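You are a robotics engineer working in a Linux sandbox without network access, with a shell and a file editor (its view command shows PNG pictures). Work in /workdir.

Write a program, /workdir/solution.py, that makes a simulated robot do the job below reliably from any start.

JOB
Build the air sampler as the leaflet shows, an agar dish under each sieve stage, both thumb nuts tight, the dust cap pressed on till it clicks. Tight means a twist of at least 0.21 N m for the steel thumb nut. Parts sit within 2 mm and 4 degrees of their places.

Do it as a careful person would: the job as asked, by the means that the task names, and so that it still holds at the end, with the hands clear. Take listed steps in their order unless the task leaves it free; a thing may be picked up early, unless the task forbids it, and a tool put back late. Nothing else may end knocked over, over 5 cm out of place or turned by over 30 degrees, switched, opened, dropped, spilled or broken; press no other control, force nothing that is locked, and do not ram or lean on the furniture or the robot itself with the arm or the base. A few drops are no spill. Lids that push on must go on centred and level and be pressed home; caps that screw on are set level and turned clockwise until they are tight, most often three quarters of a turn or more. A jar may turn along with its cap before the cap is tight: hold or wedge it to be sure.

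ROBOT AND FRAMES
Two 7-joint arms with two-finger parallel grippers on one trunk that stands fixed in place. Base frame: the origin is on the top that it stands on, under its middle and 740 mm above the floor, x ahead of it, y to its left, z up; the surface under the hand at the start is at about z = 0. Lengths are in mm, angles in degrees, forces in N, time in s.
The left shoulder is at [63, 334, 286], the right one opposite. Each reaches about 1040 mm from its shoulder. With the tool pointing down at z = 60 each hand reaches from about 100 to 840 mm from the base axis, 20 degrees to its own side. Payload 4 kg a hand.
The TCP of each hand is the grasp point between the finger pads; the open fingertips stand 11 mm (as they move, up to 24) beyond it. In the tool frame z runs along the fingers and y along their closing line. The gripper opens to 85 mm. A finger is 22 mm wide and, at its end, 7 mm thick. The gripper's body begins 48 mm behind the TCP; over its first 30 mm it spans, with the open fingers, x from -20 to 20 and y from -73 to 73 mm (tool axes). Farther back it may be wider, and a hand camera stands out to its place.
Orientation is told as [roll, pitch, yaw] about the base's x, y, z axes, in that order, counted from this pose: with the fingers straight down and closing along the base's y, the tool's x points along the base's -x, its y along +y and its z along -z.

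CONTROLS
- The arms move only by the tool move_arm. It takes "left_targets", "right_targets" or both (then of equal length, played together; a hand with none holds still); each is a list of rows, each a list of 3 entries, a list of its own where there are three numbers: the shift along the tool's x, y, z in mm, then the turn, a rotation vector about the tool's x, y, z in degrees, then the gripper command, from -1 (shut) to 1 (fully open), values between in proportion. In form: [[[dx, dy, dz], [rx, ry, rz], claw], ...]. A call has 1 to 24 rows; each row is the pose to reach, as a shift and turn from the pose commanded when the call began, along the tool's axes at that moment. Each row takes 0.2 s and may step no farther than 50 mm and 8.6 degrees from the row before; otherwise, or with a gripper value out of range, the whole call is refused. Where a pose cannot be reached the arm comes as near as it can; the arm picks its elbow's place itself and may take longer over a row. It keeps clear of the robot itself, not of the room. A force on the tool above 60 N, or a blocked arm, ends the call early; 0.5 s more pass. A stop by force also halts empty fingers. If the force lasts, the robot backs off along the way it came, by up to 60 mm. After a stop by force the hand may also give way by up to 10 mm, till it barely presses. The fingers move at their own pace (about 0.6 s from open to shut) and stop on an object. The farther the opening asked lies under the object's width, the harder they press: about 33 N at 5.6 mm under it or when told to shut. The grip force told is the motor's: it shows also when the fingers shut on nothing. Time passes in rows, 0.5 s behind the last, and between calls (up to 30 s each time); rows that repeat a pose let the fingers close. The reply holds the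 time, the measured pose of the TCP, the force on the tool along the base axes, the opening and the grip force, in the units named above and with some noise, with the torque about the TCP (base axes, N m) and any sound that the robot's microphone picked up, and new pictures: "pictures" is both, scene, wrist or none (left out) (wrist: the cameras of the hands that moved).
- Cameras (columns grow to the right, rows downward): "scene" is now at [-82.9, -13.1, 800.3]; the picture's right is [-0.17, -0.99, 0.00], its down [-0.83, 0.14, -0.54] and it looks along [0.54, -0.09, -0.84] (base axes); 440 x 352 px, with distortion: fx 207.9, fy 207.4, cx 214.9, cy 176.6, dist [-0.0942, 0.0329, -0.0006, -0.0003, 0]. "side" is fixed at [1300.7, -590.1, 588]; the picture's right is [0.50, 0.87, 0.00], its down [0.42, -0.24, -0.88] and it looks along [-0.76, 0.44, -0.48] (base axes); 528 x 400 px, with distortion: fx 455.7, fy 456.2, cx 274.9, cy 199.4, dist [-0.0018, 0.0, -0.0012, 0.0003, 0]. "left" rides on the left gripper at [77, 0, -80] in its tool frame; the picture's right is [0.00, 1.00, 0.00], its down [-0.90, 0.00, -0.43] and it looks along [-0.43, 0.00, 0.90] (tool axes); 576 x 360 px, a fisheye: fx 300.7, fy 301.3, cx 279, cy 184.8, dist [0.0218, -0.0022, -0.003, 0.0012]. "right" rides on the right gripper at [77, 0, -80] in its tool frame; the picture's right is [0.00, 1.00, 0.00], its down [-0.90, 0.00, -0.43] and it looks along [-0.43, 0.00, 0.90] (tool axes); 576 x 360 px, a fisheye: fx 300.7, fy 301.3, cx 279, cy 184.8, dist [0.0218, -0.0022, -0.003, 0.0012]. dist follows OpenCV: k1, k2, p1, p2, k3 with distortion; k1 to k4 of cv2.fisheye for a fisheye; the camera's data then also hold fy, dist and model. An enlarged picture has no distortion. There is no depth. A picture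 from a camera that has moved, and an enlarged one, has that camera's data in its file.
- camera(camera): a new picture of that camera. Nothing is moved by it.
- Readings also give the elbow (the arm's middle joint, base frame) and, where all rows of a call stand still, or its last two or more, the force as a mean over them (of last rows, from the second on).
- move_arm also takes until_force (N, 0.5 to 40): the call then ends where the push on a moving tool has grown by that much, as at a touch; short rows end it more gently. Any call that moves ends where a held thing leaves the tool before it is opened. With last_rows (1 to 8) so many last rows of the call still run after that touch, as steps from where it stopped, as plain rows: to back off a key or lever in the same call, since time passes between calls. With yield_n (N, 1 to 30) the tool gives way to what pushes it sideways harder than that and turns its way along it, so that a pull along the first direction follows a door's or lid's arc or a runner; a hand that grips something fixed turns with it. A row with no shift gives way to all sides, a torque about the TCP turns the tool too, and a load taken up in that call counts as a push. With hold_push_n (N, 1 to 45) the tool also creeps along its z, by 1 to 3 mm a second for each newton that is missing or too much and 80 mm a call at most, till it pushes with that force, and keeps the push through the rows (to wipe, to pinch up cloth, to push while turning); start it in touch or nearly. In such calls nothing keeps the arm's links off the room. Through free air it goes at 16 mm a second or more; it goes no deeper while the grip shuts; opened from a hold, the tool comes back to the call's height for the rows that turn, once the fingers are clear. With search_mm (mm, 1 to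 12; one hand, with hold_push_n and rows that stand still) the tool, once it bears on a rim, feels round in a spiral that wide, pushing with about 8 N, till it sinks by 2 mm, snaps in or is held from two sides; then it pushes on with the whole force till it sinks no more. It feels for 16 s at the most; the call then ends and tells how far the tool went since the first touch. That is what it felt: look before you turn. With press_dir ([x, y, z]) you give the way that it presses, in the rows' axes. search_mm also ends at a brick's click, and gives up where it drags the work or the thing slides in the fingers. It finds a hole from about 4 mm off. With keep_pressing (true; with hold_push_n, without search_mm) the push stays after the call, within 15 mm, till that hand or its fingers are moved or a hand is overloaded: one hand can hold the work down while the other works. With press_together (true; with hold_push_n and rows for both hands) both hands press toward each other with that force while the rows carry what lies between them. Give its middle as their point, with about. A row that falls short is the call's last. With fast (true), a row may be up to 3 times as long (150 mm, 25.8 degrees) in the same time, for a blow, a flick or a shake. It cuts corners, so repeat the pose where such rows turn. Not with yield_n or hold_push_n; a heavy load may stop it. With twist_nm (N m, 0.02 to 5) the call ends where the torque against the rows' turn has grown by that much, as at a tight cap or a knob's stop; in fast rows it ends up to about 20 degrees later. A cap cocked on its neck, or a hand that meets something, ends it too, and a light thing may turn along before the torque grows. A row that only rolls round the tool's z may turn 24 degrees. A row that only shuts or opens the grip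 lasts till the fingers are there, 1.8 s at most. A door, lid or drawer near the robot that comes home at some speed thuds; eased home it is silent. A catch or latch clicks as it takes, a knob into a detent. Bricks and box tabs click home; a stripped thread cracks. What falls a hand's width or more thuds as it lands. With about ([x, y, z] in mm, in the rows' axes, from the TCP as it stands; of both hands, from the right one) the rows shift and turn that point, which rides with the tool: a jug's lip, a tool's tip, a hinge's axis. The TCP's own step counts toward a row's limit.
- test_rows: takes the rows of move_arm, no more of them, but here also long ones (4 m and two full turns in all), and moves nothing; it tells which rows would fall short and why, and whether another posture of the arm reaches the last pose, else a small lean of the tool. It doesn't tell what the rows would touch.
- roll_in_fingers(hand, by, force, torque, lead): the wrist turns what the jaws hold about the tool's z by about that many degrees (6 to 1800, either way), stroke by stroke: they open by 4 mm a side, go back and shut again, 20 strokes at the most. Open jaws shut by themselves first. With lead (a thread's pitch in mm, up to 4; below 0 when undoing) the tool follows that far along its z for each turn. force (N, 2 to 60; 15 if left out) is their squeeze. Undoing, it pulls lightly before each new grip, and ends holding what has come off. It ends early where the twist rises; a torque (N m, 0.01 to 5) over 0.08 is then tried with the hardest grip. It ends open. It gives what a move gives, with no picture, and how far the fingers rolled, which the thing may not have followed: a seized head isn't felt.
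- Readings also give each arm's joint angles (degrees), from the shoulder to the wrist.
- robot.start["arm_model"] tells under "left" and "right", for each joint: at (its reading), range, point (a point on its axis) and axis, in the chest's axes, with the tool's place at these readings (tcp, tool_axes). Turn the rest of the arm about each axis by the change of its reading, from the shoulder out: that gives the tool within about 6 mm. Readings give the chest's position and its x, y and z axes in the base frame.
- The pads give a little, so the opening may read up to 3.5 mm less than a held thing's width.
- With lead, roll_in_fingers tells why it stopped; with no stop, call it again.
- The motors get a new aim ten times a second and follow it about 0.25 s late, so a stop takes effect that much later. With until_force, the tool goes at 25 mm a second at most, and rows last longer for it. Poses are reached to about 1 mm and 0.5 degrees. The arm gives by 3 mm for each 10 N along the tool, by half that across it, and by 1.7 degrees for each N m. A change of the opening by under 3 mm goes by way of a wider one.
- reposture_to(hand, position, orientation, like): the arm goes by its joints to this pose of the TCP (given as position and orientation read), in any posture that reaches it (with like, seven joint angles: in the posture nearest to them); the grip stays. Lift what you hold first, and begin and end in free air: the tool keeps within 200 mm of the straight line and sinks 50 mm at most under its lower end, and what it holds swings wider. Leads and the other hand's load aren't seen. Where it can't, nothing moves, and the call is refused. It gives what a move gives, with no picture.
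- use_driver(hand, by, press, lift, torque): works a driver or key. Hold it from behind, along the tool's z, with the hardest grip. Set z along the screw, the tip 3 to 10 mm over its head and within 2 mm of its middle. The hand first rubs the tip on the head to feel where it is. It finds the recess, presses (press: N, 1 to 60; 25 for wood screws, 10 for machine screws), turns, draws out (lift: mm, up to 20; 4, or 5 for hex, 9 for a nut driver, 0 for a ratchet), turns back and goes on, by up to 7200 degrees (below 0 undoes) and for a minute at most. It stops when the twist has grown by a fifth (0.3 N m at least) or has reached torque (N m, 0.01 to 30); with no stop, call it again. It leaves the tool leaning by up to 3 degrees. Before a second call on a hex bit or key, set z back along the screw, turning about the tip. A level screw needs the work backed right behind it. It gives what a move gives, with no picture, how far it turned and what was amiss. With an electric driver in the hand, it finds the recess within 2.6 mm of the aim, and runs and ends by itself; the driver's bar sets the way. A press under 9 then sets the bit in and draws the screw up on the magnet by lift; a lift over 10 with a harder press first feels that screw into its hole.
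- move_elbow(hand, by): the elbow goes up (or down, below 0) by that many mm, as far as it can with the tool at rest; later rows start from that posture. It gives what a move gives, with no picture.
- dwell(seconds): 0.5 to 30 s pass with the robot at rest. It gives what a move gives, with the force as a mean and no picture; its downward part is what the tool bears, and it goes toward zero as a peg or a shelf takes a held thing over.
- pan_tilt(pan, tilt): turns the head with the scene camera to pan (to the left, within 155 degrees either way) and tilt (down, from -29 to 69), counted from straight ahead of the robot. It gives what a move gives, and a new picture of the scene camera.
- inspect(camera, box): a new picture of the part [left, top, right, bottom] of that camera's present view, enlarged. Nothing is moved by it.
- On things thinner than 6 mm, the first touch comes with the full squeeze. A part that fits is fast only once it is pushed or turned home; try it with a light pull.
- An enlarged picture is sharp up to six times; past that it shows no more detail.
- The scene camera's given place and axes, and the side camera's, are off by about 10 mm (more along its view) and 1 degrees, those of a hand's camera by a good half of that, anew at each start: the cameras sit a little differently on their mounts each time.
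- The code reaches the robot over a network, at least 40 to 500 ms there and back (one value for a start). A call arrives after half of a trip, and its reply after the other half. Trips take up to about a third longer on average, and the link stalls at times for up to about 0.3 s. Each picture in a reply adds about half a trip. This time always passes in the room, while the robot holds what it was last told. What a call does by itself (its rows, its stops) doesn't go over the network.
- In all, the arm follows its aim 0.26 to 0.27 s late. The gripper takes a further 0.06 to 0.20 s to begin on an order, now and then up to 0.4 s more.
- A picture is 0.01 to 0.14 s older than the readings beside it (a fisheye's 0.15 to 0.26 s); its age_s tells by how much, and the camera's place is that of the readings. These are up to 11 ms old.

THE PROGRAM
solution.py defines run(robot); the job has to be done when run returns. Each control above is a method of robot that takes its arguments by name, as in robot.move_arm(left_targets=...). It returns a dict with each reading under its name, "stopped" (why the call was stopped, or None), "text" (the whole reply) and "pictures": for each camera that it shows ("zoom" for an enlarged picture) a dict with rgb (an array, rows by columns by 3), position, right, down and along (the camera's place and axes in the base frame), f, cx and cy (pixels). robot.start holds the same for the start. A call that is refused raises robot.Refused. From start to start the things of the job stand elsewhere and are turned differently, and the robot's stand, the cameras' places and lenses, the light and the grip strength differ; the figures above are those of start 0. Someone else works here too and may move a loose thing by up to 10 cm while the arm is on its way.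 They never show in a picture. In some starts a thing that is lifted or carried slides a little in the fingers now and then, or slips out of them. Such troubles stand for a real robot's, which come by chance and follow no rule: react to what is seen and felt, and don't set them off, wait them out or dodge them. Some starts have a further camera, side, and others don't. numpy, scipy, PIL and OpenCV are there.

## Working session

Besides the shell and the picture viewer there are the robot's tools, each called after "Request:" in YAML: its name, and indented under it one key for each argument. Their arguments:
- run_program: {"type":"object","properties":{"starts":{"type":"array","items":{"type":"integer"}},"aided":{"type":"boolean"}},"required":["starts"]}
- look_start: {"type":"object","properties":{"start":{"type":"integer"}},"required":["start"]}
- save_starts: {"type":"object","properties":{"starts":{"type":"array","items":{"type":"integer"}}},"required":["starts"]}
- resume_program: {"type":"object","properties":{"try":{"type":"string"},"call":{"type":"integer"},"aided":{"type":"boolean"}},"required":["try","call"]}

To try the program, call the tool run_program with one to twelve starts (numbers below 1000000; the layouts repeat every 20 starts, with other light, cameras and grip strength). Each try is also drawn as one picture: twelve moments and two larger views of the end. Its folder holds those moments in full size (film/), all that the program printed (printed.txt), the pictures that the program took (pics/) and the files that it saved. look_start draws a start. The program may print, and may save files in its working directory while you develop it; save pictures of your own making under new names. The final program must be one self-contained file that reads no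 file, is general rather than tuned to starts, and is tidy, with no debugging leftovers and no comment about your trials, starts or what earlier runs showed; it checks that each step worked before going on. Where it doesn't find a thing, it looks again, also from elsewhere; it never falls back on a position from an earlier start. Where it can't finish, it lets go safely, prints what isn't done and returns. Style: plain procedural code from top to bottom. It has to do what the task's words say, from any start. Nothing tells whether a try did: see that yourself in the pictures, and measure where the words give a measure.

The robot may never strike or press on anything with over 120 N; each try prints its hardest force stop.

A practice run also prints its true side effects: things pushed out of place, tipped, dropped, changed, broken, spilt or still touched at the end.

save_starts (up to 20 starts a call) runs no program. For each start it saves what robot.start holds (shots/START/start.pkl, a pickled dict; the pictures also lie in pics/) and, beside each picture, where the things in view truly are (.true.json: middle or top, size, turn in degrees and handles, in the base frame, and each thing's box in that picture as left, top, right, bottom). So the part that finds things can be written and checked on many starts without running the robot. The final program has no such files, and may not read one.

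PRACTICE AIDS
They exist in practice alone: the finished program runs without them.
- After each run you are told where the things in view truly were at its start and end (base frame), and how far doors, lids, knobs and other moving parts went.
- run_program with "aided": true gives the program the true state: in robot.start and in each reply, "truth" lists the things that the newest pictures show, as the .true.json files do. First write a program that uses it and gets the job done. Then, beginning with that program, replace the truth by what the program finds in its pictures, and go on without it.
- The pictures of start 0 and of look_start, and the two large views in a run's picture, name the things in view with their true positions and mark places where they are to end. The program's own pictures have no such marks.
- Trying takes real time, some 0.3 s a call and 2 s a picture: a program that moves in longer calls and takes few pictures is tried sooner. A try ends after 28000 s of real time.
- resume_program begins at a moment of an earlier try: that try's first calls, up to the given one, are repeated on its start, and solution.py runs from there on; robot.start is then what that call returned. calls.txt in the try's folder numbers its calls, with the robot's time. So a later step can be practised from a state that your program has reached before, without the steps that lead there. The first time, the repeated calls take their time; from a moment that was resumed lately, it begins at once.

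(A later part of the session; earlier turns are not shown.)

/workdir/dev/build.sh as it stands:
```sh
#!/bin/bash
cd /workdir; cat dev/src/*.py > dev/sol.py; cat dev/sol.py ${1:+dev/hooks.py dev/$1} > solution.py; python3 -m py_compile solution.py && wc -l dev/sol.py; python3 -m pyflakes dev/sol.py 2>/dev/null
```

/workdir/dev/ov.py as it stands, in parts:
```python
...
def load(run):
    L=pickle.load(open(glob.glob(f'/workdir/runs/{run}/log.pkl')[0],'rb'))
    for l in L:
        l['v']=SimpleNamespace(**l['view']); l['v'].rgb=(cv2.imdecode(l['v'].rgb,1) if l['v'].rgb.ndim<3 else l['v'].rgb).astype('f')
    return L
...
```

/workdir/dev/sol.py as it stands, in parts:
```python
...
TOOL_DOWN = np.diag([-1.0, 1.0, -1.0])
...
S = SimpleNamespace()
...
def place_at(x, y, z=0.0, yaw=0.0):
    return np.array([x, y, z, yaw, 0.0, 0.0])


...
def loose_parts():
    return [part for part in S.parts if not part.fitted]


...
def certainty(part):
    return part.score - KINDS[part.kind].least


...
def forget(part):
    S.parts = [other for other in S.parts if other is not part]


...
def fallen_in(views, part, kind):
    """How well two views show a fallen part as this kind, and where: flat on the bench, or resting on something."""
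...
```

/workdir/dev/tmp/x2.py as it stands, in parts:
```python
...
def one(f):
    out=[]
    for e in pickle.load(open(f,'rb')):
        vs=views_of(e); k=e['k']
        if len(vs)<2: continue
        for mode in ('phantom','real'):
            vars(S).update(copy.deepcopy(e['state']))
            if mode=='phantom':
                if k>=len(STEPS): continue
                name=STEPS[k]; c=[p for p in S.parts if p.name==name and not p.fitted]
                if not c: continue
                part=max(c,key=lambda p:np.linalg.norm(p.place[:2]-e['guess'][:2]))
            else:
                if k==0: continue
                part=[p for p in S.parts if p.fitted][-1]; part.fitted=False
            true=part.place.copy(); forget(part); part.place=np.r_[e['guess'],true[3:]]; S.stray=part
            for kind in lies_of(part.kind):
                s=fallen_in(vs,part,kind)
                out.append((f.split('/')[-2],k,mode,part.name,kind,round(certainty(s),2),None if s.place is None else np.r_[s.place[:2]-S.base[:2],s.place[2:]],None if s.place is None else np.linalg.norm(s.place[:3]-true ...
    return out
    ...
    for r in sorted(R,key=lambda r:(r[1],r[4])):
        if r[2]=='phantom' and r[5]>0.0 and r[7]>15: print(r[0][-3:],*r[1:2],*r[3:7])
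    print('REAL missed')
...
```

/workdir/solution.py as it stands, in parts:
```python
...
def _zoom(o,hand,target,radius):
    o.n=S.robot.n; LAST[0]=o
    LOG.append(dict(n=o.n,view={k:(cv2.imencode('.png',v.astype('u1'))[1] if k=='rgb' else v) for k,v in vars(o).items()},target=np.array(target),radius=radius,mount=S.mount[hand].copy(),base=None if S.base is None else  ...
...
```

Request:
resume_program:
  try: "044_start251"
  call: 337
  aided: true

```text
start 251: the program ran to its end; ended at 859 s after 48 calls; force stops 0; side effects: none; picture: runs/045_start251/film.png
truly, at the start (base frame, mm): agar dish middle [771.0, -352.0, 7.0], turned -47.0 degrees; blue sieve stage middle [401.0, -324.0, 13.0], turned 132.0 degrees; agar dish middle [507.0, -306.0, 7.0], turned -20.0 degrees; green sieve stage middle [229.0, -256.0, 13.0], turned -7.0 degrees; agar dish middle [670.0, -183.0, 7.0], turned 24.0 degrees; yellow sieve stage middle [314.0, -156.0, 13.0], turned -5.0 degrees; agar dish middle [585.0, -86.0, 7.0], turned 153.0 degrees; orange sieve stage middle [496.0, -73.0, 13.0], turned -83.0 degrees; agar dish middle [986.0, -217.0, 7.0], turned 131.0 degrees; red sieve stage middle [318.0, -336.0, 13.0], turned 97.0 degrees; inlet cone middle [709.0, -270.0, 28.0], turned 138.0 degrees; black yoke middle [831.0, -93.0, 5.0], turned 95.0 degrees; steel thumb nut middle [568.0, -16.0, 8.0], turned -9.0 degrees; steel thumb nut middle [640.0, -371.0, 8.0], turned -156.0 degrees; white dust cap middle [650.0, -123.0, 8.0], turned 31.0 degrees; sampler leaflet middle [422.0, 162.0, 133.0], turned -3.0 degrees
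truly, at the end (base frame, mm): agar dish middle [500.0, -184.0, 100.0], turned -7.0 degrees; blue sieve stage middle [500.0, -185.0, 43.0], turned 172.0 degrees; agar dish middle [500.0, -185.0, 37.0], turned 103.0 degrees; green sieve stage middle [500.0, -185.0, 64.0], turned 15.0 degrees; agar dish middle [500.0, -186.0, 79.0], turned 104.0 degrees; yellow sieve stage middle [500.0, -185.0, 85.0], turned 5.0 degrees; agar dish middle [500.0, -185.0, 58.0], turned 133.0 degrees; orange sieve stage middle [500.0, -185.0, 106.0], turned -112.0 degrees; agar dish middle [501.0, -185.0, 121.0], turned -106.0 degrees; red sieve stage middle [501.0, -185.0, 127.0], turned 138.0 degrees; inlet cone middle [500.0, -185.0, 163.0], turned 168.0 degrees; black yoke middle [500.0, -185.0, 171.0], turned 0.0 degrees; steel thumb nut middle [568.0, -16.0, 8.0], turned -9.0 degrees; steel thumb nut middle [640.0, -371.0, 8.0], turned -156.0 degrees; white dust cap middle [650.0, -123.0, 8.0], turned 31.0 degrees; sampler leaflet middle [422.0, 162.0, 133.0], turned -3.0 degrees
381 t850 settle err [ 0.43 -0.22 -0.5  -0.27  0.1 ]
   #382 t855.3 move_arm {'until_force': np.float64(9.0)} stop: stopped in row 24 (right hand): the force on the tool changed by as much as p [501.3, -185.1, 191.4] F [-0.8, -0.3, 1.7] T [-0.02, -0.2, -0.04] w 33.8 
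#382 t855 lowered True off [0.08 0.07 0.4 ] seat [ 500.88 -184.19  165.5 ]
#385 t858 locate yoke True [ 501.11 -184.24  165.5    -0.27] sup 0.63 true- [-1.11 -0.76  0.5   0.27]
#385 t858 CHECKPOINT yoke
#385 t858 END
cpu 10 rss 229
```

```bash
cd /workdir; cut -c1-200 runs/045_start251/printed.txt | head -24; cd dev; sed -e "s/if len(vs)<2: continue/if len(vs)<2 or k not in (5,6,7,8,12,15) or (k in(12,15) and f[-11] in '01'): continue/; s/for kind in lies_of(part.kind):/for kind in [q for q in lies_of(part.kind) if not lying(q) and (mode=='phantom' or q not in TOPPLED)]:/; s/x2.pkl/x6.pkl/; s/r\[5\]>0.0 and/r[5]>-0.08 and/" tmp/x2.py > tmp/x6.py; time timeout 570 python3 tmp/x6.py
```

```text
#338 t766 APPROACH yoke  right [ 834. -153.   27.   65.   32.] open 68 skew 30  merit 36.4
#339 t766 stock right [831. -92.] 125 15 missing 
#341 t769 locate yoke True [830.86 -92.89   0.    94.7 ] sup 0.71 true- [ 0.14 -0.11  0.    0.3 ]
#342 t771 settle err [ 0.24  0.78 -0.76  0.24  0.2 ]
   #343 t773.2 move_arm {'until_force': 7.0} stop:  p [833.7, -154.2, 26.5] F [0.2, 0.5, -0.6] T [-0.01, -0.01, 0.02] w 68.1 
   #344 TRUTH NEW black yoke [807.0, -82.0, 5.0] tilt 0
   #344 t777.0 move_arm {'until_force': 7.0} stop:  p [774.0, -126.3, 27.8] F [-0.2, 1.0, -0.5] T [0.03, 0.02, 0.03] w 68.1 
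#346 t779 stock right [831. -93.] 125 15 missing 
#347 t784 APPROACH yoke  right [ 787. -135.   26.   55.    8.] open 57 skew 15  merit 38.5
#348 t784 stock right [807. -82.] 125 15 missing 
#350 t787 locate yoke True [807.38 -81.53   0.    69.66] sup 0.69 true- [-0.38 -0.47  0.    0.34]
#351 t789 settle err [-0.9  -0.01 -0.7   0.02  0.  ]
   #352 t791.1 move_arm {'until_force': 7.0} stop:  p [787.2, -135.6, 24.6] F [0.2, 0.2, -0.1] T [0.0, 0.0, 0.0] w 57.2 
   #353 TRUTH NEW black yoke [798.0, -76.0, 5.0] tilt 0
   #353 t793.5 move_arm {'until_force': 7.0} stop:  p [760.3, -116.4, 26.4] F [-0.2, -0.2, 0.6] T [-0.03, 0.0, -0.01] w 57.2 
#355 t796 stock right [807. -82.] 125 15 missing 
#356 t800 APPROACH yoke  right [797. -75.  27.  58.  16.] open 50 skew 0  merit 38.4
#357 t800 stock right [798. -75.] 125 15 missing 
#359 t803 locate yoke True [797.57 -75.07   0.    58.5 ] sup 0.64 true- [-0.57 -0.93  0.    0.5 ]
#360 t805 settle err [ 0.9   0.17  0.58  0.   -0.2 ]
   #361 t806.9 move_arm {'until_force': 7.0} stop:  p [797.9, -75.1, 27.2] F [0.3, -0.7, 0.5] T [-0.02, 0.04, 0.01] w 50.1 
#363 t810 picked [-7.59  0.   26.43] w 34.2 f 30.3
   #366 t819.9 move_arm {'until_force': 3.0} stop: stopped in row 11 (right hand): the force on the tool changed by as much as p [275.5, -74.6, 27.4] F [0.8, -0.1, 1.3] T [0.15, -0.02, 0.0] w 34.2 
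#368 t823 RELEASED yoke [275.42 -74.55   0.    79.8 ] [275. -75.  65.  80.  16.]
PHANTOMS
REAL missed
real	6m43.801s
user	12m29.861s
sys	0m2.232s
```

```bash
cd /workdir/dev; ./build.sh; cmp sol.py ../solution.py && cp sol.py tmp/clean_3.py; md5sum ../solution.py; cat > tmp/x7.py <<'E'
import sys,glob,copy,json; sys.path.insert(0,'/workdir/dev/tmp')
from x2 import *
import sol
e=[e for e in pickle.load(open('/workdir/runs/044_start245/stack.pkl','rb')) if e['k']==6][0]
vars(S).update(e['state']); vs=[]
for n in(329,332):
    k=json.load(open(f'runs/043_start245/pics/{n}_zoom.json')); u,_,w=np.linalg.svd(np.array([k['right'],k['down'],k['along']]).T)
    vs.append(SimpleNamespace(camera='right',rgb=cv2.imread(f'runs/043_start245/pics/{n}_zoom.png')[:,:,::-1].astype('f'),f=k['f'],position=np.array(k['position']),axes=u@w,middle=np.array([k['cx'],k['cy']]),tool=(np.array([0,0,900.]),TOOL_DOWN),opening=85.))
part=[p for p in loose_parts() if p.name=='dish'][-1]; forget(part); S.stray=part; part.place=place_at(400,-190,140)
S.parts.append(SimpleNamespace(kind='dish',name='dish',place=place_at(280,-260),fitted=False))
s=fallen_in(vs,part,'dish'); print('new',certainty(s),s.place)
sol.grey_walled=lambda *a:True
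s=fallen_in(vs,part,'dish'); print('without the wall test',certainty(s),s.place)
E
python3 tmp/x7.py
```

```text
2112 dev/sol.py
b2468b1da2e1f39f6a134521761e1113  ../solution.py
new -0.55 None
without the wall test 0.006954735820613012 [ 351.49 -186.28   91.76    0.     -9.12    7.69]
```

Request:
run_program:
  starts: [292,293,294,295,296,297,298,299,300,305,311,307]
  aided: false

```text
start 292: the program ran to its end; ended at 1229 s after 573 calls; force stops 0; side effects: none; picture: runs/046_start292/film.png
truly, at the start (base frame, mm): agar dish middle [443.0, -289.0, 7.0], turned -131.0 degrees; blue sieve stage middle [268.0, -250.0, 13.0], turned -36.0 degrees; agar dish middle [516.0, -295.0, 7.0], turned 101.0 degrees; green sieve stage middle [363.0, -261.0, 13.0], turned -83.0 degrees; agar dish middle [903.0, -284.0, 7.0], turned -87.0 degrees; yellow sieve stage middle [189.0, -336.0, 13.0], turned -98.0 degrees; agar dish middle [680.0, -126.0, 7.0], turned -77.0 degrees; orange sieve stage middle [162.0, -159.0, 13.0], turned 14.0 degrees; agar dish middle [775.0, -196.0, 7.0], turned -162.0 degrees; red sieve stage middle [417.0, -411.0, 13.0], turned -52.0 degrees; inlet cone middle [641.0, -320.0, 28.0], turned -152.0 degrees; black yoke middle [808.0, -31.0, 5.0], turned 21.0 degrees; steel thumb nut middle [555.0, -109.0, 8.0], turned 57.0 degrees; steel thumb nut middle [589.0, -47.0, 8.0], turned 2.0 degrees; white dust cap middle [999.0, -297.0, 8.0], turned -87.0 degrees; sampler leaflet middle [527.0, 195.0, 133.0], turned 18.0 degrees
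truly, at the end (base frame, mm): agar dish middle [550.0, -185.0, 79.0], turned -20.0 degrees; blue sieve stage middle [550.0, -185.0, 43.0], turned -158.0 degrees; agar dish middle [551.0, -185.0, 37.0], turned 100.0 degrees; green sieve stage middle [550.0, -185.0, 64.0], turned -52.0 degrees; agar dish middle [551.0, -185.0, 121.0], turned -46.0 degrees; yellow sieve stage middle [551.0, -185.0, 85.0], turned -28.0 degrees; agar dish middle [550.0, -185.0, 58.0], turned -58.0 degrees; orange sieve stage middle [551.0, -185.0, 106.0], turned 121.0 degrees; agar dish middle [551.0, -185.0, 100.0], turned -130.0 degrees; red sieve stage middle [551.0, -185.0, 127.0], turned -2.0 degrees; inlet cone middle [551.0, -185.0, 163.0], turned -112.0 degrees; black yoke middle [551.0, -185.0, 171.0], turned 0.0 degrees; steel thumb nut middle [615.0, -185.0, 183.0], turned 65.0 degrees; steel thumb nut middle [485.0, -185.0, 183.0], turned 72.0 degrees; white dust cap middle [551.0, -185.0, 187.0], turned 43.0 degrees; sampler leaflet middle [527.0, 195.0, 133.0], turned 18.0 degrees
nut 1 is tight: it bears 0.43 N m
nut 2 is tight: it bears 0.37 N m
nut 1 is tight: it bears 0.40 N m
the cap has clicked

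start 293: the program ran to its end; ended at 1914 s after 933 calls; force stops 0; side effects: none; picture: runs/046_start293/film.png
truly, at the start (base frame, mm): agar dish middle [133.0, -5.0, 7.0], turned -136.0 degrees; blue sieve stage middle [319.0, -345.0, 13.0], turned -151.0 degrees; agar dish middle [305.0, -180.0, 7.0], turned -125.0 degrees; green sieve stage middle [101.0, -209.0, 13.0], turned -143.0 degrees; agar dish middle [183.0, 260.0, 7.0], turned 158.0 degrees; yellow sieve stage middle [143.0, -567.0, 13.0], turned -42.0 degrees; agar dish middle [168.0, 343.0, 7.0], turned 118.0 degrees; orange sieve stage middle [165.0, -353.0, 13.0], turned 145.0 degrees; agar dish middle [173.0, 68.0, 7.0], turned 153.0 degrees; red sieve stage middle [243.0, -467.0, 13.0], turned 147.0 degrees; inlet cone middle [390.0, -148.0, 28.0], turned -104.0 degrees; black yoke middle [40.0, 162.0, 5.0], turned 69.0 degrees; steel thumb nut middle [339.0, -75.0, 8.0], turned -154.0 degrees; steel thumb nut middle [274.0, -73.0, 8.0], turned -43.0 degrees; white dust cap middle [320.0, 80.0, 8.0], turned -62.0 degrees
truly, at the end (base frame, mm): agar dish middle [185.0, -151.0, 58.0], turned -47.0 degrees; blue sieve stage middle [185.0, -150.0, 43.0], turned -172.0 degrees; agar dish middle [185.0, -150.0, 37.0], turned -89.0 degrees; green sieve stage middle [185.0, -150.0, 64.0], turned 131.0 degrees; agar dish middle [186.0, -150.0, 100.0], turned -142.0 degrees; yellow sieve stage middle [186.0, -151.0, 85.0], turned 101.0 degrees; agar dish middle [185.0, -151.0, 121.0], turned -171.0 degrees; orange sieve stage middle [185.0, -151.0, 106.0], turned 84.0 degrees; agar dish middle [186.0, -151.0, 79.0], turned 172.0 degrees; red sieve stage middle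 [185.0, -151.0, 127.0], turned 22.0 degrees; inlet cone middle [185.0, -151.0, 163.0], turned -94.0 degrees; black yoke middle [185.0, -150.0, 171.0], turned -90.0 degrees; steel thumb nut middle [185.0, -215.0, 183.0], turned -97.0 degrees; steel thumb nut middle [185.0, -85.0, 183.0], turned -46.0 degrees; white dust cap middle [185.0, -151.0, 187.0], turned -87.0 degrees
the dish is not where it was
the yellow has slipped out of the fingers
nut 1 is tight: it bears 0.35 N m
nut 2 is tight: it bears 0.37 N m
nut 1 is tight: it bears 0.35 N m
the cap has clicked

start 294: the program ran to its end; ended at 1448 s after 637 calls; force stops 0; side effects: none; picture: runs/046_start294/film.png
truly, at the start (base frame, mm): agar dish middle [733.0, -284.0, 7.0], turned 95.0 degrees; blue sieve stage middle [359.0, -262.0, 13.0], turned -168.0 degrees; agar dish middle [893.0, -158.0, 7.0], turned -89.0 degrees; green sieve stage middle [286.0, -351.0, 13.0], turned 21.0 degrees; agar dish middle [824.0, -82.0, 7.0], turned -1.0 degrees; yellow sieve stage middle [169.0, -260.0, 13.0], turned -90.0 degrees; agar dish middle [579.0, -281.0, 7.0], turned 128.0 degrees; orange sieve stage middle [480.0, -353.0, 13.0], turned 111.0 degrees; agar dish middle [542.0, -104.0, 7.0], turned 36.0 degrees; red sieve stage middle [208.0, -119.0, 13.0], turned -164.0 degrees; inlet cone middle [756.0, -169.0, 28.0], turned 29.0 degrees; black yoke middle [764.0, 36.0, 5.0], turned -69.0 degrees; steel thumb nut middle [899.0, -273.0, 8.0], turned 134.0 degrees; steel thumb nut middle [631.0, -351.0, 8.0], turned 149.0 degrees; white dust cap middle [656.0, -263.0, 8.0], turned 70.0 degrees; sampler leaflet middle [420.0, 84.0, 133.0], turned -6.0 degrees
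truly, at the end (base frame, mm): agar dish middle [550.0, -184.0, 79.0], turned 136.0 degrees; blue sieve stage middle [550.0, -185.0, 43.0], turned -138.0 degrees; agar dish middle [550.0, -184.0, 121.0], turned -54.0 degrees; green sieve stage middle [550.0, -184.0, 64.0], turned -160.0 degrees; agar dish middle [551.0, -184.0, 100.0], turned 14.0 degrees; yellow sieve stage middle [551.0, -184.0, 85.0], turned -113.0 degrees; agar dish middle [550.0, -184.0, 58.0], turned -111.0 degrees; orange sieve stage middle [551.0, -185.0, 106.0], turned 151.0 degrees; agar dish middle [550.0, -185.0, 37.0], turned -14.0 degrees; red sieve stage middle [550.0, -185.0, 127.0], turned 166.0 degrees; inlet cone middle [550.0, -185.0, 163.0], turned 56.0 degrees; black yoke middle [550.0, -184.0, 171.0], turned 180.0 degrees; steel thumb nut middle [485.0, -185.0, 183.0], turned -126.0 degrees; steel thumb nut middle [615.0, -185.0, 183.0], turned -119.0 degrees; white dust cap middle [550.0, -185.0, 187.0], turned 150.0 degrees; sampler leaflet middle [420.0, 84.0, 133.0], turned -6.0 degrees
the dish has slipped out of the fingers
the dish has slipped out of the fingers
the red has slipped out of the fingers
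the cone has slipped out of the fingers
nut 1 is tight: it bears 0.35 N m
nut 2 is tight: it bears 0.37 N m
nut 1 is tight: it bears 0.55 N m
the cap has clicked

start 295: the program ran to its end; ended at 1504 s after 787 calls; force stops 0; side effects: none; picture: runs/046_start295/film.png
truly, at the start (base frame, mm): agar dish middle [290.0, -350.0, 7.0], turned -149.0 degrees; blue sieve stage middle [151.0, -170.0, 13.0], turned -164.0 degrees; agar dish middle [324.0, -187.0, 7.0], turned 41.0 degrees; green sieve stage middle [396.0, 4.0, 13.0], turned 62.0 degrees; agar dish middle [587.0, -361.0, 7.0], turned -125.0 degrees; yellow sieve stage middle [33.0, -165.0, 13.0], turned -19.0 degrees; agar dish middle [365.0, -89.0, 7.0], turned 156.0 degrees; orange sieve stage middle [123.0, -64.0, 13.0], turned 123.0 degrees; agar dish middle [630.0, -211.0, 7.0], turned 39.0 degrees; red sieve stage middle [194.0, -346.0, 13.0], turned -54.0 degrees; inlet cone middle [532.0, -64.0, 28.0], turned 123.0 degrees; black yoke middle [667.0, -106.0, 5.0], turned 154.0 degrees; steel thumb nut middle [764.0, -363.0, 8.0], turned 22.0 degrees; steel thumb nut middle [867.0, -336.0, 8.0], turned -119.0 degrees; white dust cap middle [404.0, -322.0, 8.0], turned -18.0 degrees; sampler leaflet middle [473.0, 202.0, 133.0], turned 14.0 degrees
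truly, at the end (base frame, mm): agar dish middle [451.0, -185.0, 121.0], turned 132.0 degrees; blue sieve stage middle [449.0, -185.0, 43.0], turned -180.0 degrees; agar dish middle [450.0, -185.0, 37.0], turned -69.0 degrees; green sieve stage middle [450.0, -185.0, 64.0], turned 41.0 degrees; agar dish middle [451.0, -184.0, 100.0], turned -84.0 degrees; yellow sieve stage middle [450.0, -185.0, 85.0], turned -33.0 degrees; agar dish middle [450.0, -184.0, 58.0], turned 115.0 degrees; orange sieve stage middle [450.0, -185.0, 106.0], turned 64.0 degrees; agar dish middle [450.0, -185.0, 79.0], turned 69.0 degrees; red sieve stage middle [450.0, -185.0, 127.0], turned -3.0 degrees; inlet cone middle [451.0, -185.0, 163.0], turned 134.0 degrees; black yoke middle [450.0, -184.0, 171.0], turned -180.0 degrees; steel thumb nut middle [515.0, -185.0, 183.0], turned 114.0 degrees; steel thumb nut middle [385.0, -185.0, 183.0], turned 74.0 degrees; white dust cap middle [451.0, -185.0, 187.0], turned 22.0 degrees; sampler leaflet middle [473.0, 202.0, 133.0], turned 14.0 degrees
the fingers closed to 0 mm on the nut
the nut is not where it was
nut 1 is tight: it bears 0.34 N m
nut 2 is tight: it bears 0.35 N m
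nut 1 is tight: it bears 0.32 N m
the cap has clicked

start 296: the program ran to its end; ended at 1429 s after 631 calls; force stops 0; side effects: none; picture: runs/046_start296/film.png
truly, at the start (base frame, mm): agar dish middle [870.0, -134.0, 7.0], turned 35.0 degrees; blue sieve stage middle [263.0, -378.0, 13.0], turned 82.0 degrees; agar dish middle [863.0, -266.0, 7.0], turned -23.0 degrees; green sieve stage middle [180.0, -206.0, 13.0], turned 27.0 degrees; agar dish middle [551.0, -293.0, 7.0], turned -47.0 degrees; yellow sieve stage middle [263.0, -295.0, 13.0], turned -77.0 degrees; agar dish middle [631.0, -336.0, 7.0], turned 12.0 degrees; orange sieve stage middle [622.0, -93.0, 13.0], turned -171.0 degrees; agar dish middle [544.0, -357.0, 7.0], turned 85.0 degrees; red sieve stage middle [245.0, -8.0, 13.0], turned -76.0 degrees; inlet cone middle [419.0, -195.0, 28.0], turned 179.0 degrees; black yoke middle [1014.0, -293.0, 5.0], turned 12.0 degrees; steel thumb nut middle [728.0, -206.0, 8.0], turned 20.0 degrees; steel thumb nut middle [780.0, -273.0, 8.0], turned -23.0 degrees; white dust cap middle [794.0, -76.0, 8.0], turned 98.0 degrees; sampler leaflet middle [558.0, 164.0, 133.0], turned 13.0 degrees
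truly, at the end (base frame, mm): agar dish middle [549.0, -184.0, 121.0], turned 66.0 degrees; blue sieve stage middle [550.0, -185.0, 43.0], turned 83.0 degrees; agar dish middle [550.0, -185.0, 100.0], turned 19.0 degrees; green sieve stage middle [550.0, -185.0, 64.0], turned 14.0 degrees; agar dish middle [551.0, -185.0, 37.0], turned 63.0 degrees; yellow sieve stage middle [550.0, -185.0, 85.0], turned -93.0 degrees; agar dish middle [550.0, -185.0, 58.0], turned 52.0 degrees; orange sieve stage middle [550.0, -185.0, 106.0], turned 149.0 degrees; agar dish middle [551.0, -185.0, 79.0], turned 125.0 degrees; red sieve stage middle [551.0, -185.0, 127.0], turned -96.0 degrees; inlet cone middle [551.0, -185.0, 163.0], turned 172.0 degrees; black yoke middle [551.0, -185.0, 171.0], turned 0.0 degrees; steel thumb nut middle [615.0, -185.0, 183.0], turned 106.0 degrees; steel thumb nut middle [485.0, -185.0, 183.0], turned 82.0 degrees; white dust cap middle [551.0, -185.0, 187.0], turned 113.0 degrees; sampler leaflet middle [558.0, 164.0, 133.0], turned 13.0 degrees
the blue has slipped out of the fingers
the yellow has slipped out of the fingers
nut 1 is tight: it bears 0.36 N m
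nut 2 is tight: it bears 0.41 N m
nut 1 is tight: it bears 0.37 N m
the cap has clicked

start 297: the program ran to its end; ended at 1058 s after 433 calls; force stops 0; side effects: as nut0 on the floor; picture: runs/046_start297/film.png
truly, at the start (base frame, mm): agar dish middle [963.0, -322.0, 7.0], turned -38.0 degrees; blue sieve stage middle [204.0, -294.0, 13.0], turned 142.0 degrees; agar dish middle [846.0, -128.0, 7.0], turned 89.0 degrees; green sieve stage middle [433.0, -77.0, 13.0], turned 55.0 degrees; agar dish middle [786.0, -246.0, 7.0], turned 131.0 degrees; yellow sieve stage middle [463.0, -296.0, 13.0], turned -29.0 degrees; agar dish middle [758.0, -316.0, 7.0], turned 55.0 degrees; orange sieve stage middle [402.0, -171.0, 13.0], turned 40.0 degrees; agar dish middle [651.0, -313.0, 7.0], turned -132.0 degrees; red sieve stage middle [268.0, -176.0, 13.0], turned -171.0 degrees; inlet cone middle [561.0, -338.0, 28.0], turned -7.0 degrees; black yoke middle [698.0, -35.0, 5.0], turned -92.0 degrees; steel thumb nut middle [661.0, -153.0, 8.0], turned -105.0 degrees; steel thumb nut middle [756.0, -125.0, 8.0], turned -179.0 degrees; white dust cap middle [639.0, -380.0, 8.0], turned -44.0 degrees; sampler leaflet middle [422.0, 109.0, 133.0], turned 8.0 degrees
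truly, at the end (base frame, mm): agar dish middle [549.0, -185.0, 121.0], turned 100.0 degrees; blue sieve stage middle [549.0, -185.0, 43.0], turned 140.0 degrees; agar dish middle [550.0, -185.0, 100.0], turned 105.0 degrees; green sieve stage middle [550.0, -186.0, 64.0], turned 34.0 degrees; agar dish middle [550.0, -185.0, 58.0], turned -115.0 degrees; yellow sieve stage middle [550.0, -186.0, 85.0], turned 73.0 degrees; agar dish middle [550.0, -186.0, 79.0], turned 95.0 degrees; orange sieve stage middle [550.0, -185.0, 106.0], turned -89.0 degrees; agar dish middle [550.0, -185.0, 37.0], turned -132.0 degrees; red sieve stage middle [550.0, -186.0, 127.0], turned -170.0 degrees; inlet cone middle [550.0, -185.0, 163.0], turned 33.0 degrees; black yoke middle [550.0, -185.0, 171.0], turned -180.0 degrees; steel thumb nut middle [457.0, -302.0, -732.0], turned 95.0 degrees; steel thumb nut middle [615.0, -185.0, 190.0], turned 69.0 degrees; white dust cap middle [639.0, -380.0, 8.0], turned -44.0 degrees; sampler leaflet middle [422.0, 109.0, 133.0], turned 8.0 degrees
the blue is not where it was
the dish has slipped out of the fingers
the nut has slipped out of the fingers
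the nut cannot be reached
the nut cannot be reached
the nut cannot be reached
the nut cannot be reached
the nut cannot be reached
the nut cannot be reached
the nut cannot be reached
the nut cannot be reached
the nut cannot be reached
the nut cannot be reached
the nut cannot be reached
the nut cannot be reached
Not done (too many setbacks): fit the nut, tighten nut 1, tighten nut 2, tighten nut 1, fit the cap, press the cap till it clicks

start 298: the program ran to its end; ended at 2038 s after 994 calls; force stops 0; side effects: none; picture: runs/046_start298/film.png
truly, at the start (base frame, mm): agar dish middle [392.0, -40.0, 7.0], turned 143.0 degrees; blue sieve stage middle [362.0, -338.0, 13.0], turned -25.0 degrees; agar dish middle [358.0, 360.0, 7.0], turned -73.0 degrees; green sieve stage middle [78.0, -151.0, 13.0], turned 51.0 degrees; agar dish middle [308.0, 211.0, 7.0], turned 169.0 degrees; yellow sieve stage middle [233.0, -279.0, 13.0], turned -112.0 degrees; agar dish middle [323.0, 72.0, 7.0], turned -31.0 degrees; orange sieve stage middle [242.0, 87.0, 13.0], turned 158.0 degrees; agar dish middle [170.0, 390.0, 7.0], turned 112.0 degrees; red sieve stage middle [353.0, -234.0, 13.0], turned 20.0 degrees; inlet cone middle [271.0, -93.0, 28.0], turned 58.0 degrees; black yoke middle [126.0, 135.0, 5.0], turned 114.0 degrees; steel thumb nut middle [119.0, -4.0, 8.0], turned 1.0 degrees; steel thumb nut middle [5.0, 192.0, 8.0], turned 50.0 degrees; white dust cap middle [365.0, 160.0, 8.0], turned -115.0 degrees
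truly, at the end (base frame, mm): agar dish middle [185.0, -50.0, 58.0], turned 143.0 degrees; blue sieve stage middle [185.0, -50.0, 43.0], turned -9.0 degrees; agar dish middle [185.0, -50.0, 121.0], turned -132.0 degrees; green sieve stage middle [185.0, -50.0, 64.0], turned 150.0 degrees; agar dish middle [185.0, -51.0, 79.0], turned 149.0 degrees; yellow sieve stage middle [185.0, -50.0, 85.0], turned -92.0 degrees; agar dish middle [185.0, -51.0, 37.0], turned -51.0 degrees; orange sieve stage middle [185.0, -50.0, 106.0], turned 58.0 degrees; agar dish middle [185.0, -51.0, 100.0], turned -177.0 degrees; red sieve stage middle [185.0, -50.0, 127.0], turned 30.0 degrees; inlet cone middle [185.0, -50.0, 163.0], turned 58.0 degrees; black yoke middle [186.0, -51.0, 171.0], turned -90.0 degrees; steel thumb nut middle [185.0, -115.0, 183.0], turned -177.0 degrees; steel thumb nut middle [185.0, 15.0, 183.0], turned 8.0 degrees; white dust cap middle [185.0, -50.0, 187.0], turned -131.0 degrees
nut 1 is tight: it bears 0.31 N m
nut 2 is tight: it bears 0.31 N m
nut 1 is tight: it bears 0.32 N m
the cap has clicked

start 299: the program ran to its end; ended at 1614 s after 858 calls; force stops 0; side effects: none; picture: runs/046_start299/film.png
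truly, at the start (base frame, mm): agar dish middle [734.0, -51.0, 7.0], turned -42.0 degrees; blue sieve stage middle [183.0, -209.0, 13.0], turned 81.0 degrees; agar dish middle [739.0, -357.0, 7.0], turned 148.0 degrees; green sieve stage middle [95.0, -233.0, 13.0], turned 111.0 degrees; agar dish middle [548.0, -300.0, 7.0], turned 129.0 degrees; yellow sieve stage middle [247.0, 22.0, 13.0], turned 18.0 degrees; agar dish middle [758.0, -279.0, 7.0], turned 159.0 degrees; orange sieve stage middle [216.0, -379.0, 13.0], turned 80.0 degrees; agar dish middle [416.0, -357.0, 7.0], turned 107.0 degrees; red sieve stage middle [285.0, -139.0, 13.0], turned -149.0 degrees; inlet cone middle [532.0, -53.0, 28.0], turned -38.0 degrees; black yoke middle [646.0, -180.0, 5.0], turned 25.0 degrees; steel thumb nut middle [656.0, -283.0, 8.0], turned 68.0 degrees; steel thumb nut middle [812.0, -64.0, 8.0], turned -128.0 degrees; white dust cap middle [859.0, -267.0, 8.0], turned 59.0 degrees; sampler leaflet middle [524.0, 185.0, 133.0], turned -8.0 degrees
truly, at the end (base frame, mm): agar dish middle [450.0, -185.0, 79.0], turned -22.0 degrees; blue sieve stage middle [450.0, -185.0, 43.0], turned 82.0 degrees; agar dish middle [450.0, -185.0, 121.0], turned -173.0 degrees; green sieve stage middle [450.0, -185.0, 64.0], turned 81.0 degrees; agar dish middle [450.0, -185.0, 37.0], turned 169.0 degrees; yellow sieve stage middle [450.0, -185.0, 85.0], turned -2.0 degrees; agar dish middle [450.0, -185.0, 100.0], turned 179.0 degrees; orange sieve stage middle [450.0, -185.0, 106.0], turned 138.0 degrees; agar dish middle [450.0, -184.0, 58.0], turned 144.0 degrees; red sieve stage middle [450.0, -185.0, 127.0], turned -149.0 degrees; inlet cone middle [449.0, -185.0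, 163.0], turned -29.0 degrees; black yoke middle [449.0, -184.0, 171.0], turned 0.0 degrees; steel thumb nut middle [515.0, -185.0, 183.0], turned 160.0 degrees; steel thumb nut middle [385.0, -185.0, 183.0], turned -48.0 degrees; white dust cap middle [449.0, -185.0, 187.0], turned 113.0 degrees; sampler leaflet middle [524.0, 185.0, 133.0], turned -8.0 degrees
the green has slipped out of the fingers
the green is not where it was
nut 1 is tight: it bears 0.31 N m
nut 2 is tight: it bears 0.33 N m
nut 1 is tight: it bears 0.34 N m
the cap has clicked

start 300: the program ran to its end; ended at 1519 s after 747 calls; force stops 0; side effects: none; picture: runs/046_start300/film.png
truly, at the start (base frame, mm): agar dish middle [376.0, -269.0, 7.0], turned 4.0 degrees; blue sieve stage middle [382.0, -169.0, 13.0], turned 137.0 degrees; agar dish middle [818.0, -157.0, 7.0], turned -12.0 degrees; green sieve stage middle [285.0, -156.0, 13.0], turned 27.0 degrees; agar dish middle [704.0, -190.0, 7.0], turned -173.0 degrees; yellow sieve stage middle [236.0, -319.0, 13.0], turned 104.0 degrees; agar dish middle [933.0, -51.0, 7.0], turned -35.0 degrees; orange sieve stage middle [117.0, -169.0, 13.0], turned -142.0 degrees; agar dish middle [728.0, -389.0, 7.0], turned -9.0 degrees; red sieve stage middle [552.0, -79.0, 13.0], turned -76.0 degrees; inlet cone middle [543.0, -282.0, 28.0], turned -34.0 degrees; black yoke middle [811.0, 42.0, 5.0], turned -85.0 degrees; steel thumb nut middle [714.0, -126.0, 8.0], turned -48.0 degrees; steel thumb nut middle [848.0, -315.0, 8.0], turned -48.0 degrees; white dust cap middle [736.0, -277.0, 8.0], turned -37.0 degrees; sampler leaflet middle [405.0, 120.0, 133.0], turned 13.0 degrees
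truly, at the end (base frame, mm): agar dish middle [551.0, -185.0, 58.0], turned 34.0 degrees; blue sieve stage middle [550.0, -185.0, 43.0], turned 138.0 degrees; agar dish middle [550.0, -185.0, 121.0], turned 15.0 degrees; green sieve stage middle [551.0, -185.0, 64.0], turned 28.0 degrees; agar dish middle [551.0, -185.0, 37.0], turned -173.0 degrees; yellow sieve stage middle [551.0, -185.0, 85.0], turned 140.0 degrees; agar dish middle [550.0, -185.0, 100.0], turned 101.0 degrees; orange sieve stage middle [550.0, -184.0, 106.0], turned -175.0 degrees; agar dish middle [551.0, -185.0, 79.0], turned 31.0 degrees; red sieve stage middle [550.0, -184.0, 127.0], turned -127.0 degrees; inlet cone middle [551.0, -185.0, 163.0], turned -34.0 degrees; black yoke middle [551.0, -185.0, 171.0], turned -180.0 degrees; steel thumb nut middle [615.0, -185.0, 183.0], turned 19.0 degrees; steel thumb nut middle [485.0, -185.0, 183.0], turned 58.0 degrees; white dust cap middle [551.0, -185.0, 187.0], turned 3.0 degrees; sampler leaflet middle [405.0, 120.0, 133.0], turned 13.0 degrees
nut 1 is tight: it bears 0.36 N m
nut 2 is tight: it bears 0.34 N m
nut 1 is tight: it bears 0.34 N m
the cap has clicked

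start 305: the program ran to its end; ended at 1711 s after 888 calls; force stops 0; side effects: none; picture: runs/046_start305/film.png
truly, at the start (base frame, mm): agar dish middle [533.0, -283.0, 7.0], turned 10.0 degrees; blue sieve stage middle [90.0, -93.0, 13.0], turned -136.0 degrees; agar dish middle [280.0, -260.0, 7.0], turned -165.0 degrees; green sieve stage middle [202.0, -158.0, 13.0], turned -150.0 degrees; agar dish middle [404.0, -99.0, 7.0], turned 119.0 degrees; yellow sieve stage middle [-83.0, -121.0, 13.0], turned -2.0 degrees; agar dish middle [435.0, -259.0, 7.0], turned -104.0 degrees; orange sieve stage middle [150.0, -259.0, 13.0], turned 120.0 degrees; agar dish middle [607.0, -261.0, 7.0], turned 112.0 degrees; red sieve stage middle [195.0, -50.0, 13.0], turned -40.0 degrees; inlet cone middle [483.0, -24.0, 28.0], turned 156.0 degrees; black yoke middle [335.0, -20.0, 5.0], turned 13.0 degrees; steel thumb nut middle [400.0, -359.0, 8.0], turned -160.0 degrees; steel thumb nut middle [470.0, -168.0, 8.0], turned 158.0 degrees; white dust cap middle [682.0, -310.0, 8.0], turned -6.0 degrees; sampler leaflet middle [320.0, 138.0, 133.0], turned 3.0 degrees
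truly, at the end (base frame, mm): agar dish middle [350.0, -185.0, 100.0], turned 41.0 degrees; blue sieve stage middle [350.0, -185.0, 43.0], turned -63.0 degrees; agar dish middle [351.0, -185.0, 58.0], turned -61.0 degrees; green sieve stage middle [350.0, -185.0, 64.0], turned 55.0 degrees; agar dish middle [350.0, -186.0, 37.0], turned 69.0 degrees; yellow sieve stage middle [350.0, -185.0, 85.0], turned 9.0 degrees; agar dish middle [350.0, -185.0, 79.0], turned 16.0 degrees; orange sieve stage middle [349.0, -186.0, 106.0], turned 81.0 degrees; agar dish middle [350.0, -185.0, 121.0], turned 142.0 degrees; red sieve stage middle [350.0, -186.0, 127.0], turned -50.0 degrees; inlet cone middle [349.0, -186.0, 163.0], turned 154.0 degrees; black yoke middle [350.0, -185.0, 171.0], turned 0.0 degrees; steel thumb nut middle [285.0, -185.0, 183.0], turned -49.0 degrees; steel thumb nut middle [415.0, -185.0, 183.0], turned 105.0 degrees; white dust cap middle [349.0, -186.0, 187.0], turned 39.0 degrees; sampler leaflet middle [320.0, 138.0, 133.0], turned 3.0 degrees
the green has slipped out of the fingers
the nut has slipped out of the fingers
the nut has slipped out of the fingers
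nut 1 is tight: it bears 0.32 N m
nut 2 is tight: it bears 0.34 N m
nut 1 is tight: it bears 0.35 N m
the cap has clicked

start 311: the program ran to its end; ended at 1338 s after 555 calls; force stops 0; side effects: none; picture: runs/046_start311/film.png
truly, at the start (base frame, mm): agar dish middle [771.0, -352.0, 7.0], turned -47.0 degrees; blue sieve stage middle [401.0, -324.0, 13.0], turned 132.0 degrees; agar dish middle [507.0, -306.0, 7.0], turned -20.0 degrees; green sieve stage middle [229.0, -256.0, 13.0], turned -7.0 degrees; agar dish middle [670.0, -183.0, 7.0], turned 24.0 degrees; yellow sieve stage middle [314.0, -156.0, 13.0], turned -5.0 degrees; agar dish middle [585.0, -86.0, 7.0], turned 153.0 degrees; orange sieve stage middle [496.0, -73.0, 13.0], turned -83.0 degrees; agar dish middle [986.0, -217.0, 7.0], turned 131.0 degrees; red sieve stage middle [318.0, -336.0, 13.0], turned 97.0 degrees; inlet cone middle [709.0, -270.0, 28.0], turned 138.0 degrees; black yoke middle [831.0, -93.0, 5.0], turned 95.0 degrees; steel thumb nut middle [568.0, -16.0, 8.0], turned -9.0 degrees; steel thumb nut middle [640.0, -371.0, 8.0], turned -156.0 degrees; white dust cap middle [650.0, -123.0, 8.0], turned 31.0 degrees; sampler leaflet middle [422.0, 162.0, 133.0], turned -3.0 degrees
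truly, at the end (base frame, mm): agar dish middle [500.0, -185.0, 79.0], turned -8.0 degrees; blue sieve stage middle [500.0, -185.0, 43.0], turned 172.0 degrees; agar dish middle [501.0, -184.0, 37.0], turned 20.0 degrees; green sieve stage middle [500.0, -186.0, 64.0], turned 15.0 degrees; agar dish middle [500.0, -185.0, 121.0], turned 105.0 degrees; yellow sieve stage middle [500.0, -185.0, 85.0], turned 5.0 degrees; agar dish middle [500.0, -185.0, 58.0], turned 142.0 degrees; orange sieve stage middle [500.0, -185.0, 106.0], turned -113.0 degrees; agar dish middle [501.0, -185.0, 100.0], turned 161.0 degrees; red sieve stage middle [500.0, -185.0, 127.0], turned 137.0 degrees; inlet cone middle [500.0, -185.0, 163.0], turned 168.0 degrees; black yoke middle [501.0, -185.0, 171.0], turned 0.0 degrees; steel thumb nut middle [565.0, -185.0, 183.0], turned 48.0 degrees; steel thumb nut middle [435.0, -185.0, 183.0], turned -55.0 degrees; white dust cap middle [500.0, -185.0, 187.0], turned 50.0 degrees; sampler leaflet middle [422.0, 162.0, 133.0], turned -3.0 degrees
the dish needs another grasp
the dish is not where it was
nut 1 is tight: it bears 0.34 N m
nut 2 is tight: it bears 0.43 N m
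nut 1 is tight: it bears 0.40 N m
the cap has clicked

start 307: the program ran to its end; ended at 1615 s after 683 calls; force stops 0; side effects: none; picture: runs/046_start307/film.png
truly, at the start (base frame, mm): agar dish middle [384.0, -64.0, 7.0], turned 138.0 degrees; blue sieve stage middle [247.0, -342.0, 13.0], turned -104.0 degrees; agar dish middle [316.0, -39.0, 7.0], turned -110.0 degrees; green sieve stage middle [355.0, -294.0, 13.0], turned -34.0 degrees; agar dish middle [267.0, 249.0, 7.0], turned 67.0 degrees; yellow sieve stage middle [258.0, -114.0, 13.0], turned 105.0 degrees; agar dish middle [260.0, 142.0, 7.0], turned 151.0 degrees; orange sieve stage middle [84.0, -136.0, 13.0], turned -3.0 degrees; agar dish middle [144.0, 518.0, 7.0], turned -166.0 degrees; red sieve stage middle [158.0, -232.0, 13.0], turned -5.0 degrees; inlet cone middle [365.0, 414.0, 28.0], turned -163.0 degrees; black yoke middle [59.0, 151.0, 5.0], turned -142.0 degrees; steel thumb nut middle [280.0, 438.0, 8.0], turned 153.0 degrees; steel thumb nut middle [172.0, 266.0, 8.0], turned 128.0 degrees; white dust cap middle [367.0, 149.0, 8.0], turned -128.0 degrees
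truly, at the end (base frame, mm): agar dish middle [184.0, 50.0, 100.0], turned 149.0 degrees; blue sieve stage middle [185.0, 50.0, 43.0], turned -63.0 degrees; agar dish middle [185.0, 50.0, 58.0], turned -79.0 degrees; green sieve stage middle [185.0, 50.0, 64.0], turned 6.0 degrees; agar dish middle [185.0, 51.0, 79.0], turned 47.0 degrees; yellow sieve stage middle [185.0, 50.0, 85.0], turned 105.0 degrees; agar dish middle [184.0, 50.0, 37.0], turned -179.0 degrees; orange sieve stage middle [184.0, 50.0, 106.0], turned 16.0 degrees; agar dish middle [185.0, 50.0, 121.0], turned -47.0 degrees; red sieve stage middle [185.0, 50.0, 127.0], turned -56.0 degrees; inlet cone middle [185.0, 51.0, 163.0], turned 126.0 degrees; black yoke middle [185.0, 50.0, 171.0], turned -90.0 degrees; steel thumb nut middle [185.0, -15.0, 183.0], turned -128.0 degrees; steel thumb nut middle [185.0, 115.0, 183.0], turned -88.0 degrees; white dust cap middle [185.0, 51.0, 187.0], turned -137.0 degrees
nut 1 is tight: it bears 0.35 N m
nut 2 is tight: it bears 0.52 N m
nut 1 is tight: it bears 0.35 N m
the cap has clicked
```

```bash
cd /workdir && md5sum solution.py dev/sol.py && wc -l solution.py && ls runs | tail -15 && ls runs/046_start297 && cat runs/046_start297/printed.txt
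```

```text
b2468b1da2e1f39f6a134521761e1113  solution.py
b2468b1da2e1f39f6a134521761e1113  dev/sol.py
2112 solution.py
044_start271
044_start274
045_start251
046_start292
046_start293
046_start294
046_start295
046_start296
046_start297
046_start298
046_start299
046_start300
046_start305
046_start307
046_start311
calls.txt
film
film.png
pics
printed.txt
solution.py
the blue is not where it was
the dish has slipped out of the fingers
the nut has slipped out of the fingers
the nut cannot be reached
the nut cannot be reached
the nut cannot be reached
the nut cannot be reached
the nut cannot be reached
the nut cannot be reached
the nut cannot be reached
the nut cannot be reached
the nut cannot be reached
the nut cannot be reached
the nut cannot be reached
the nut cannot be reached
Not done (too many setbacks): fit the nut, tighten nut 1, tighten nut 2, tighten nut 1, fit the cap, press the cap till it clicks
```

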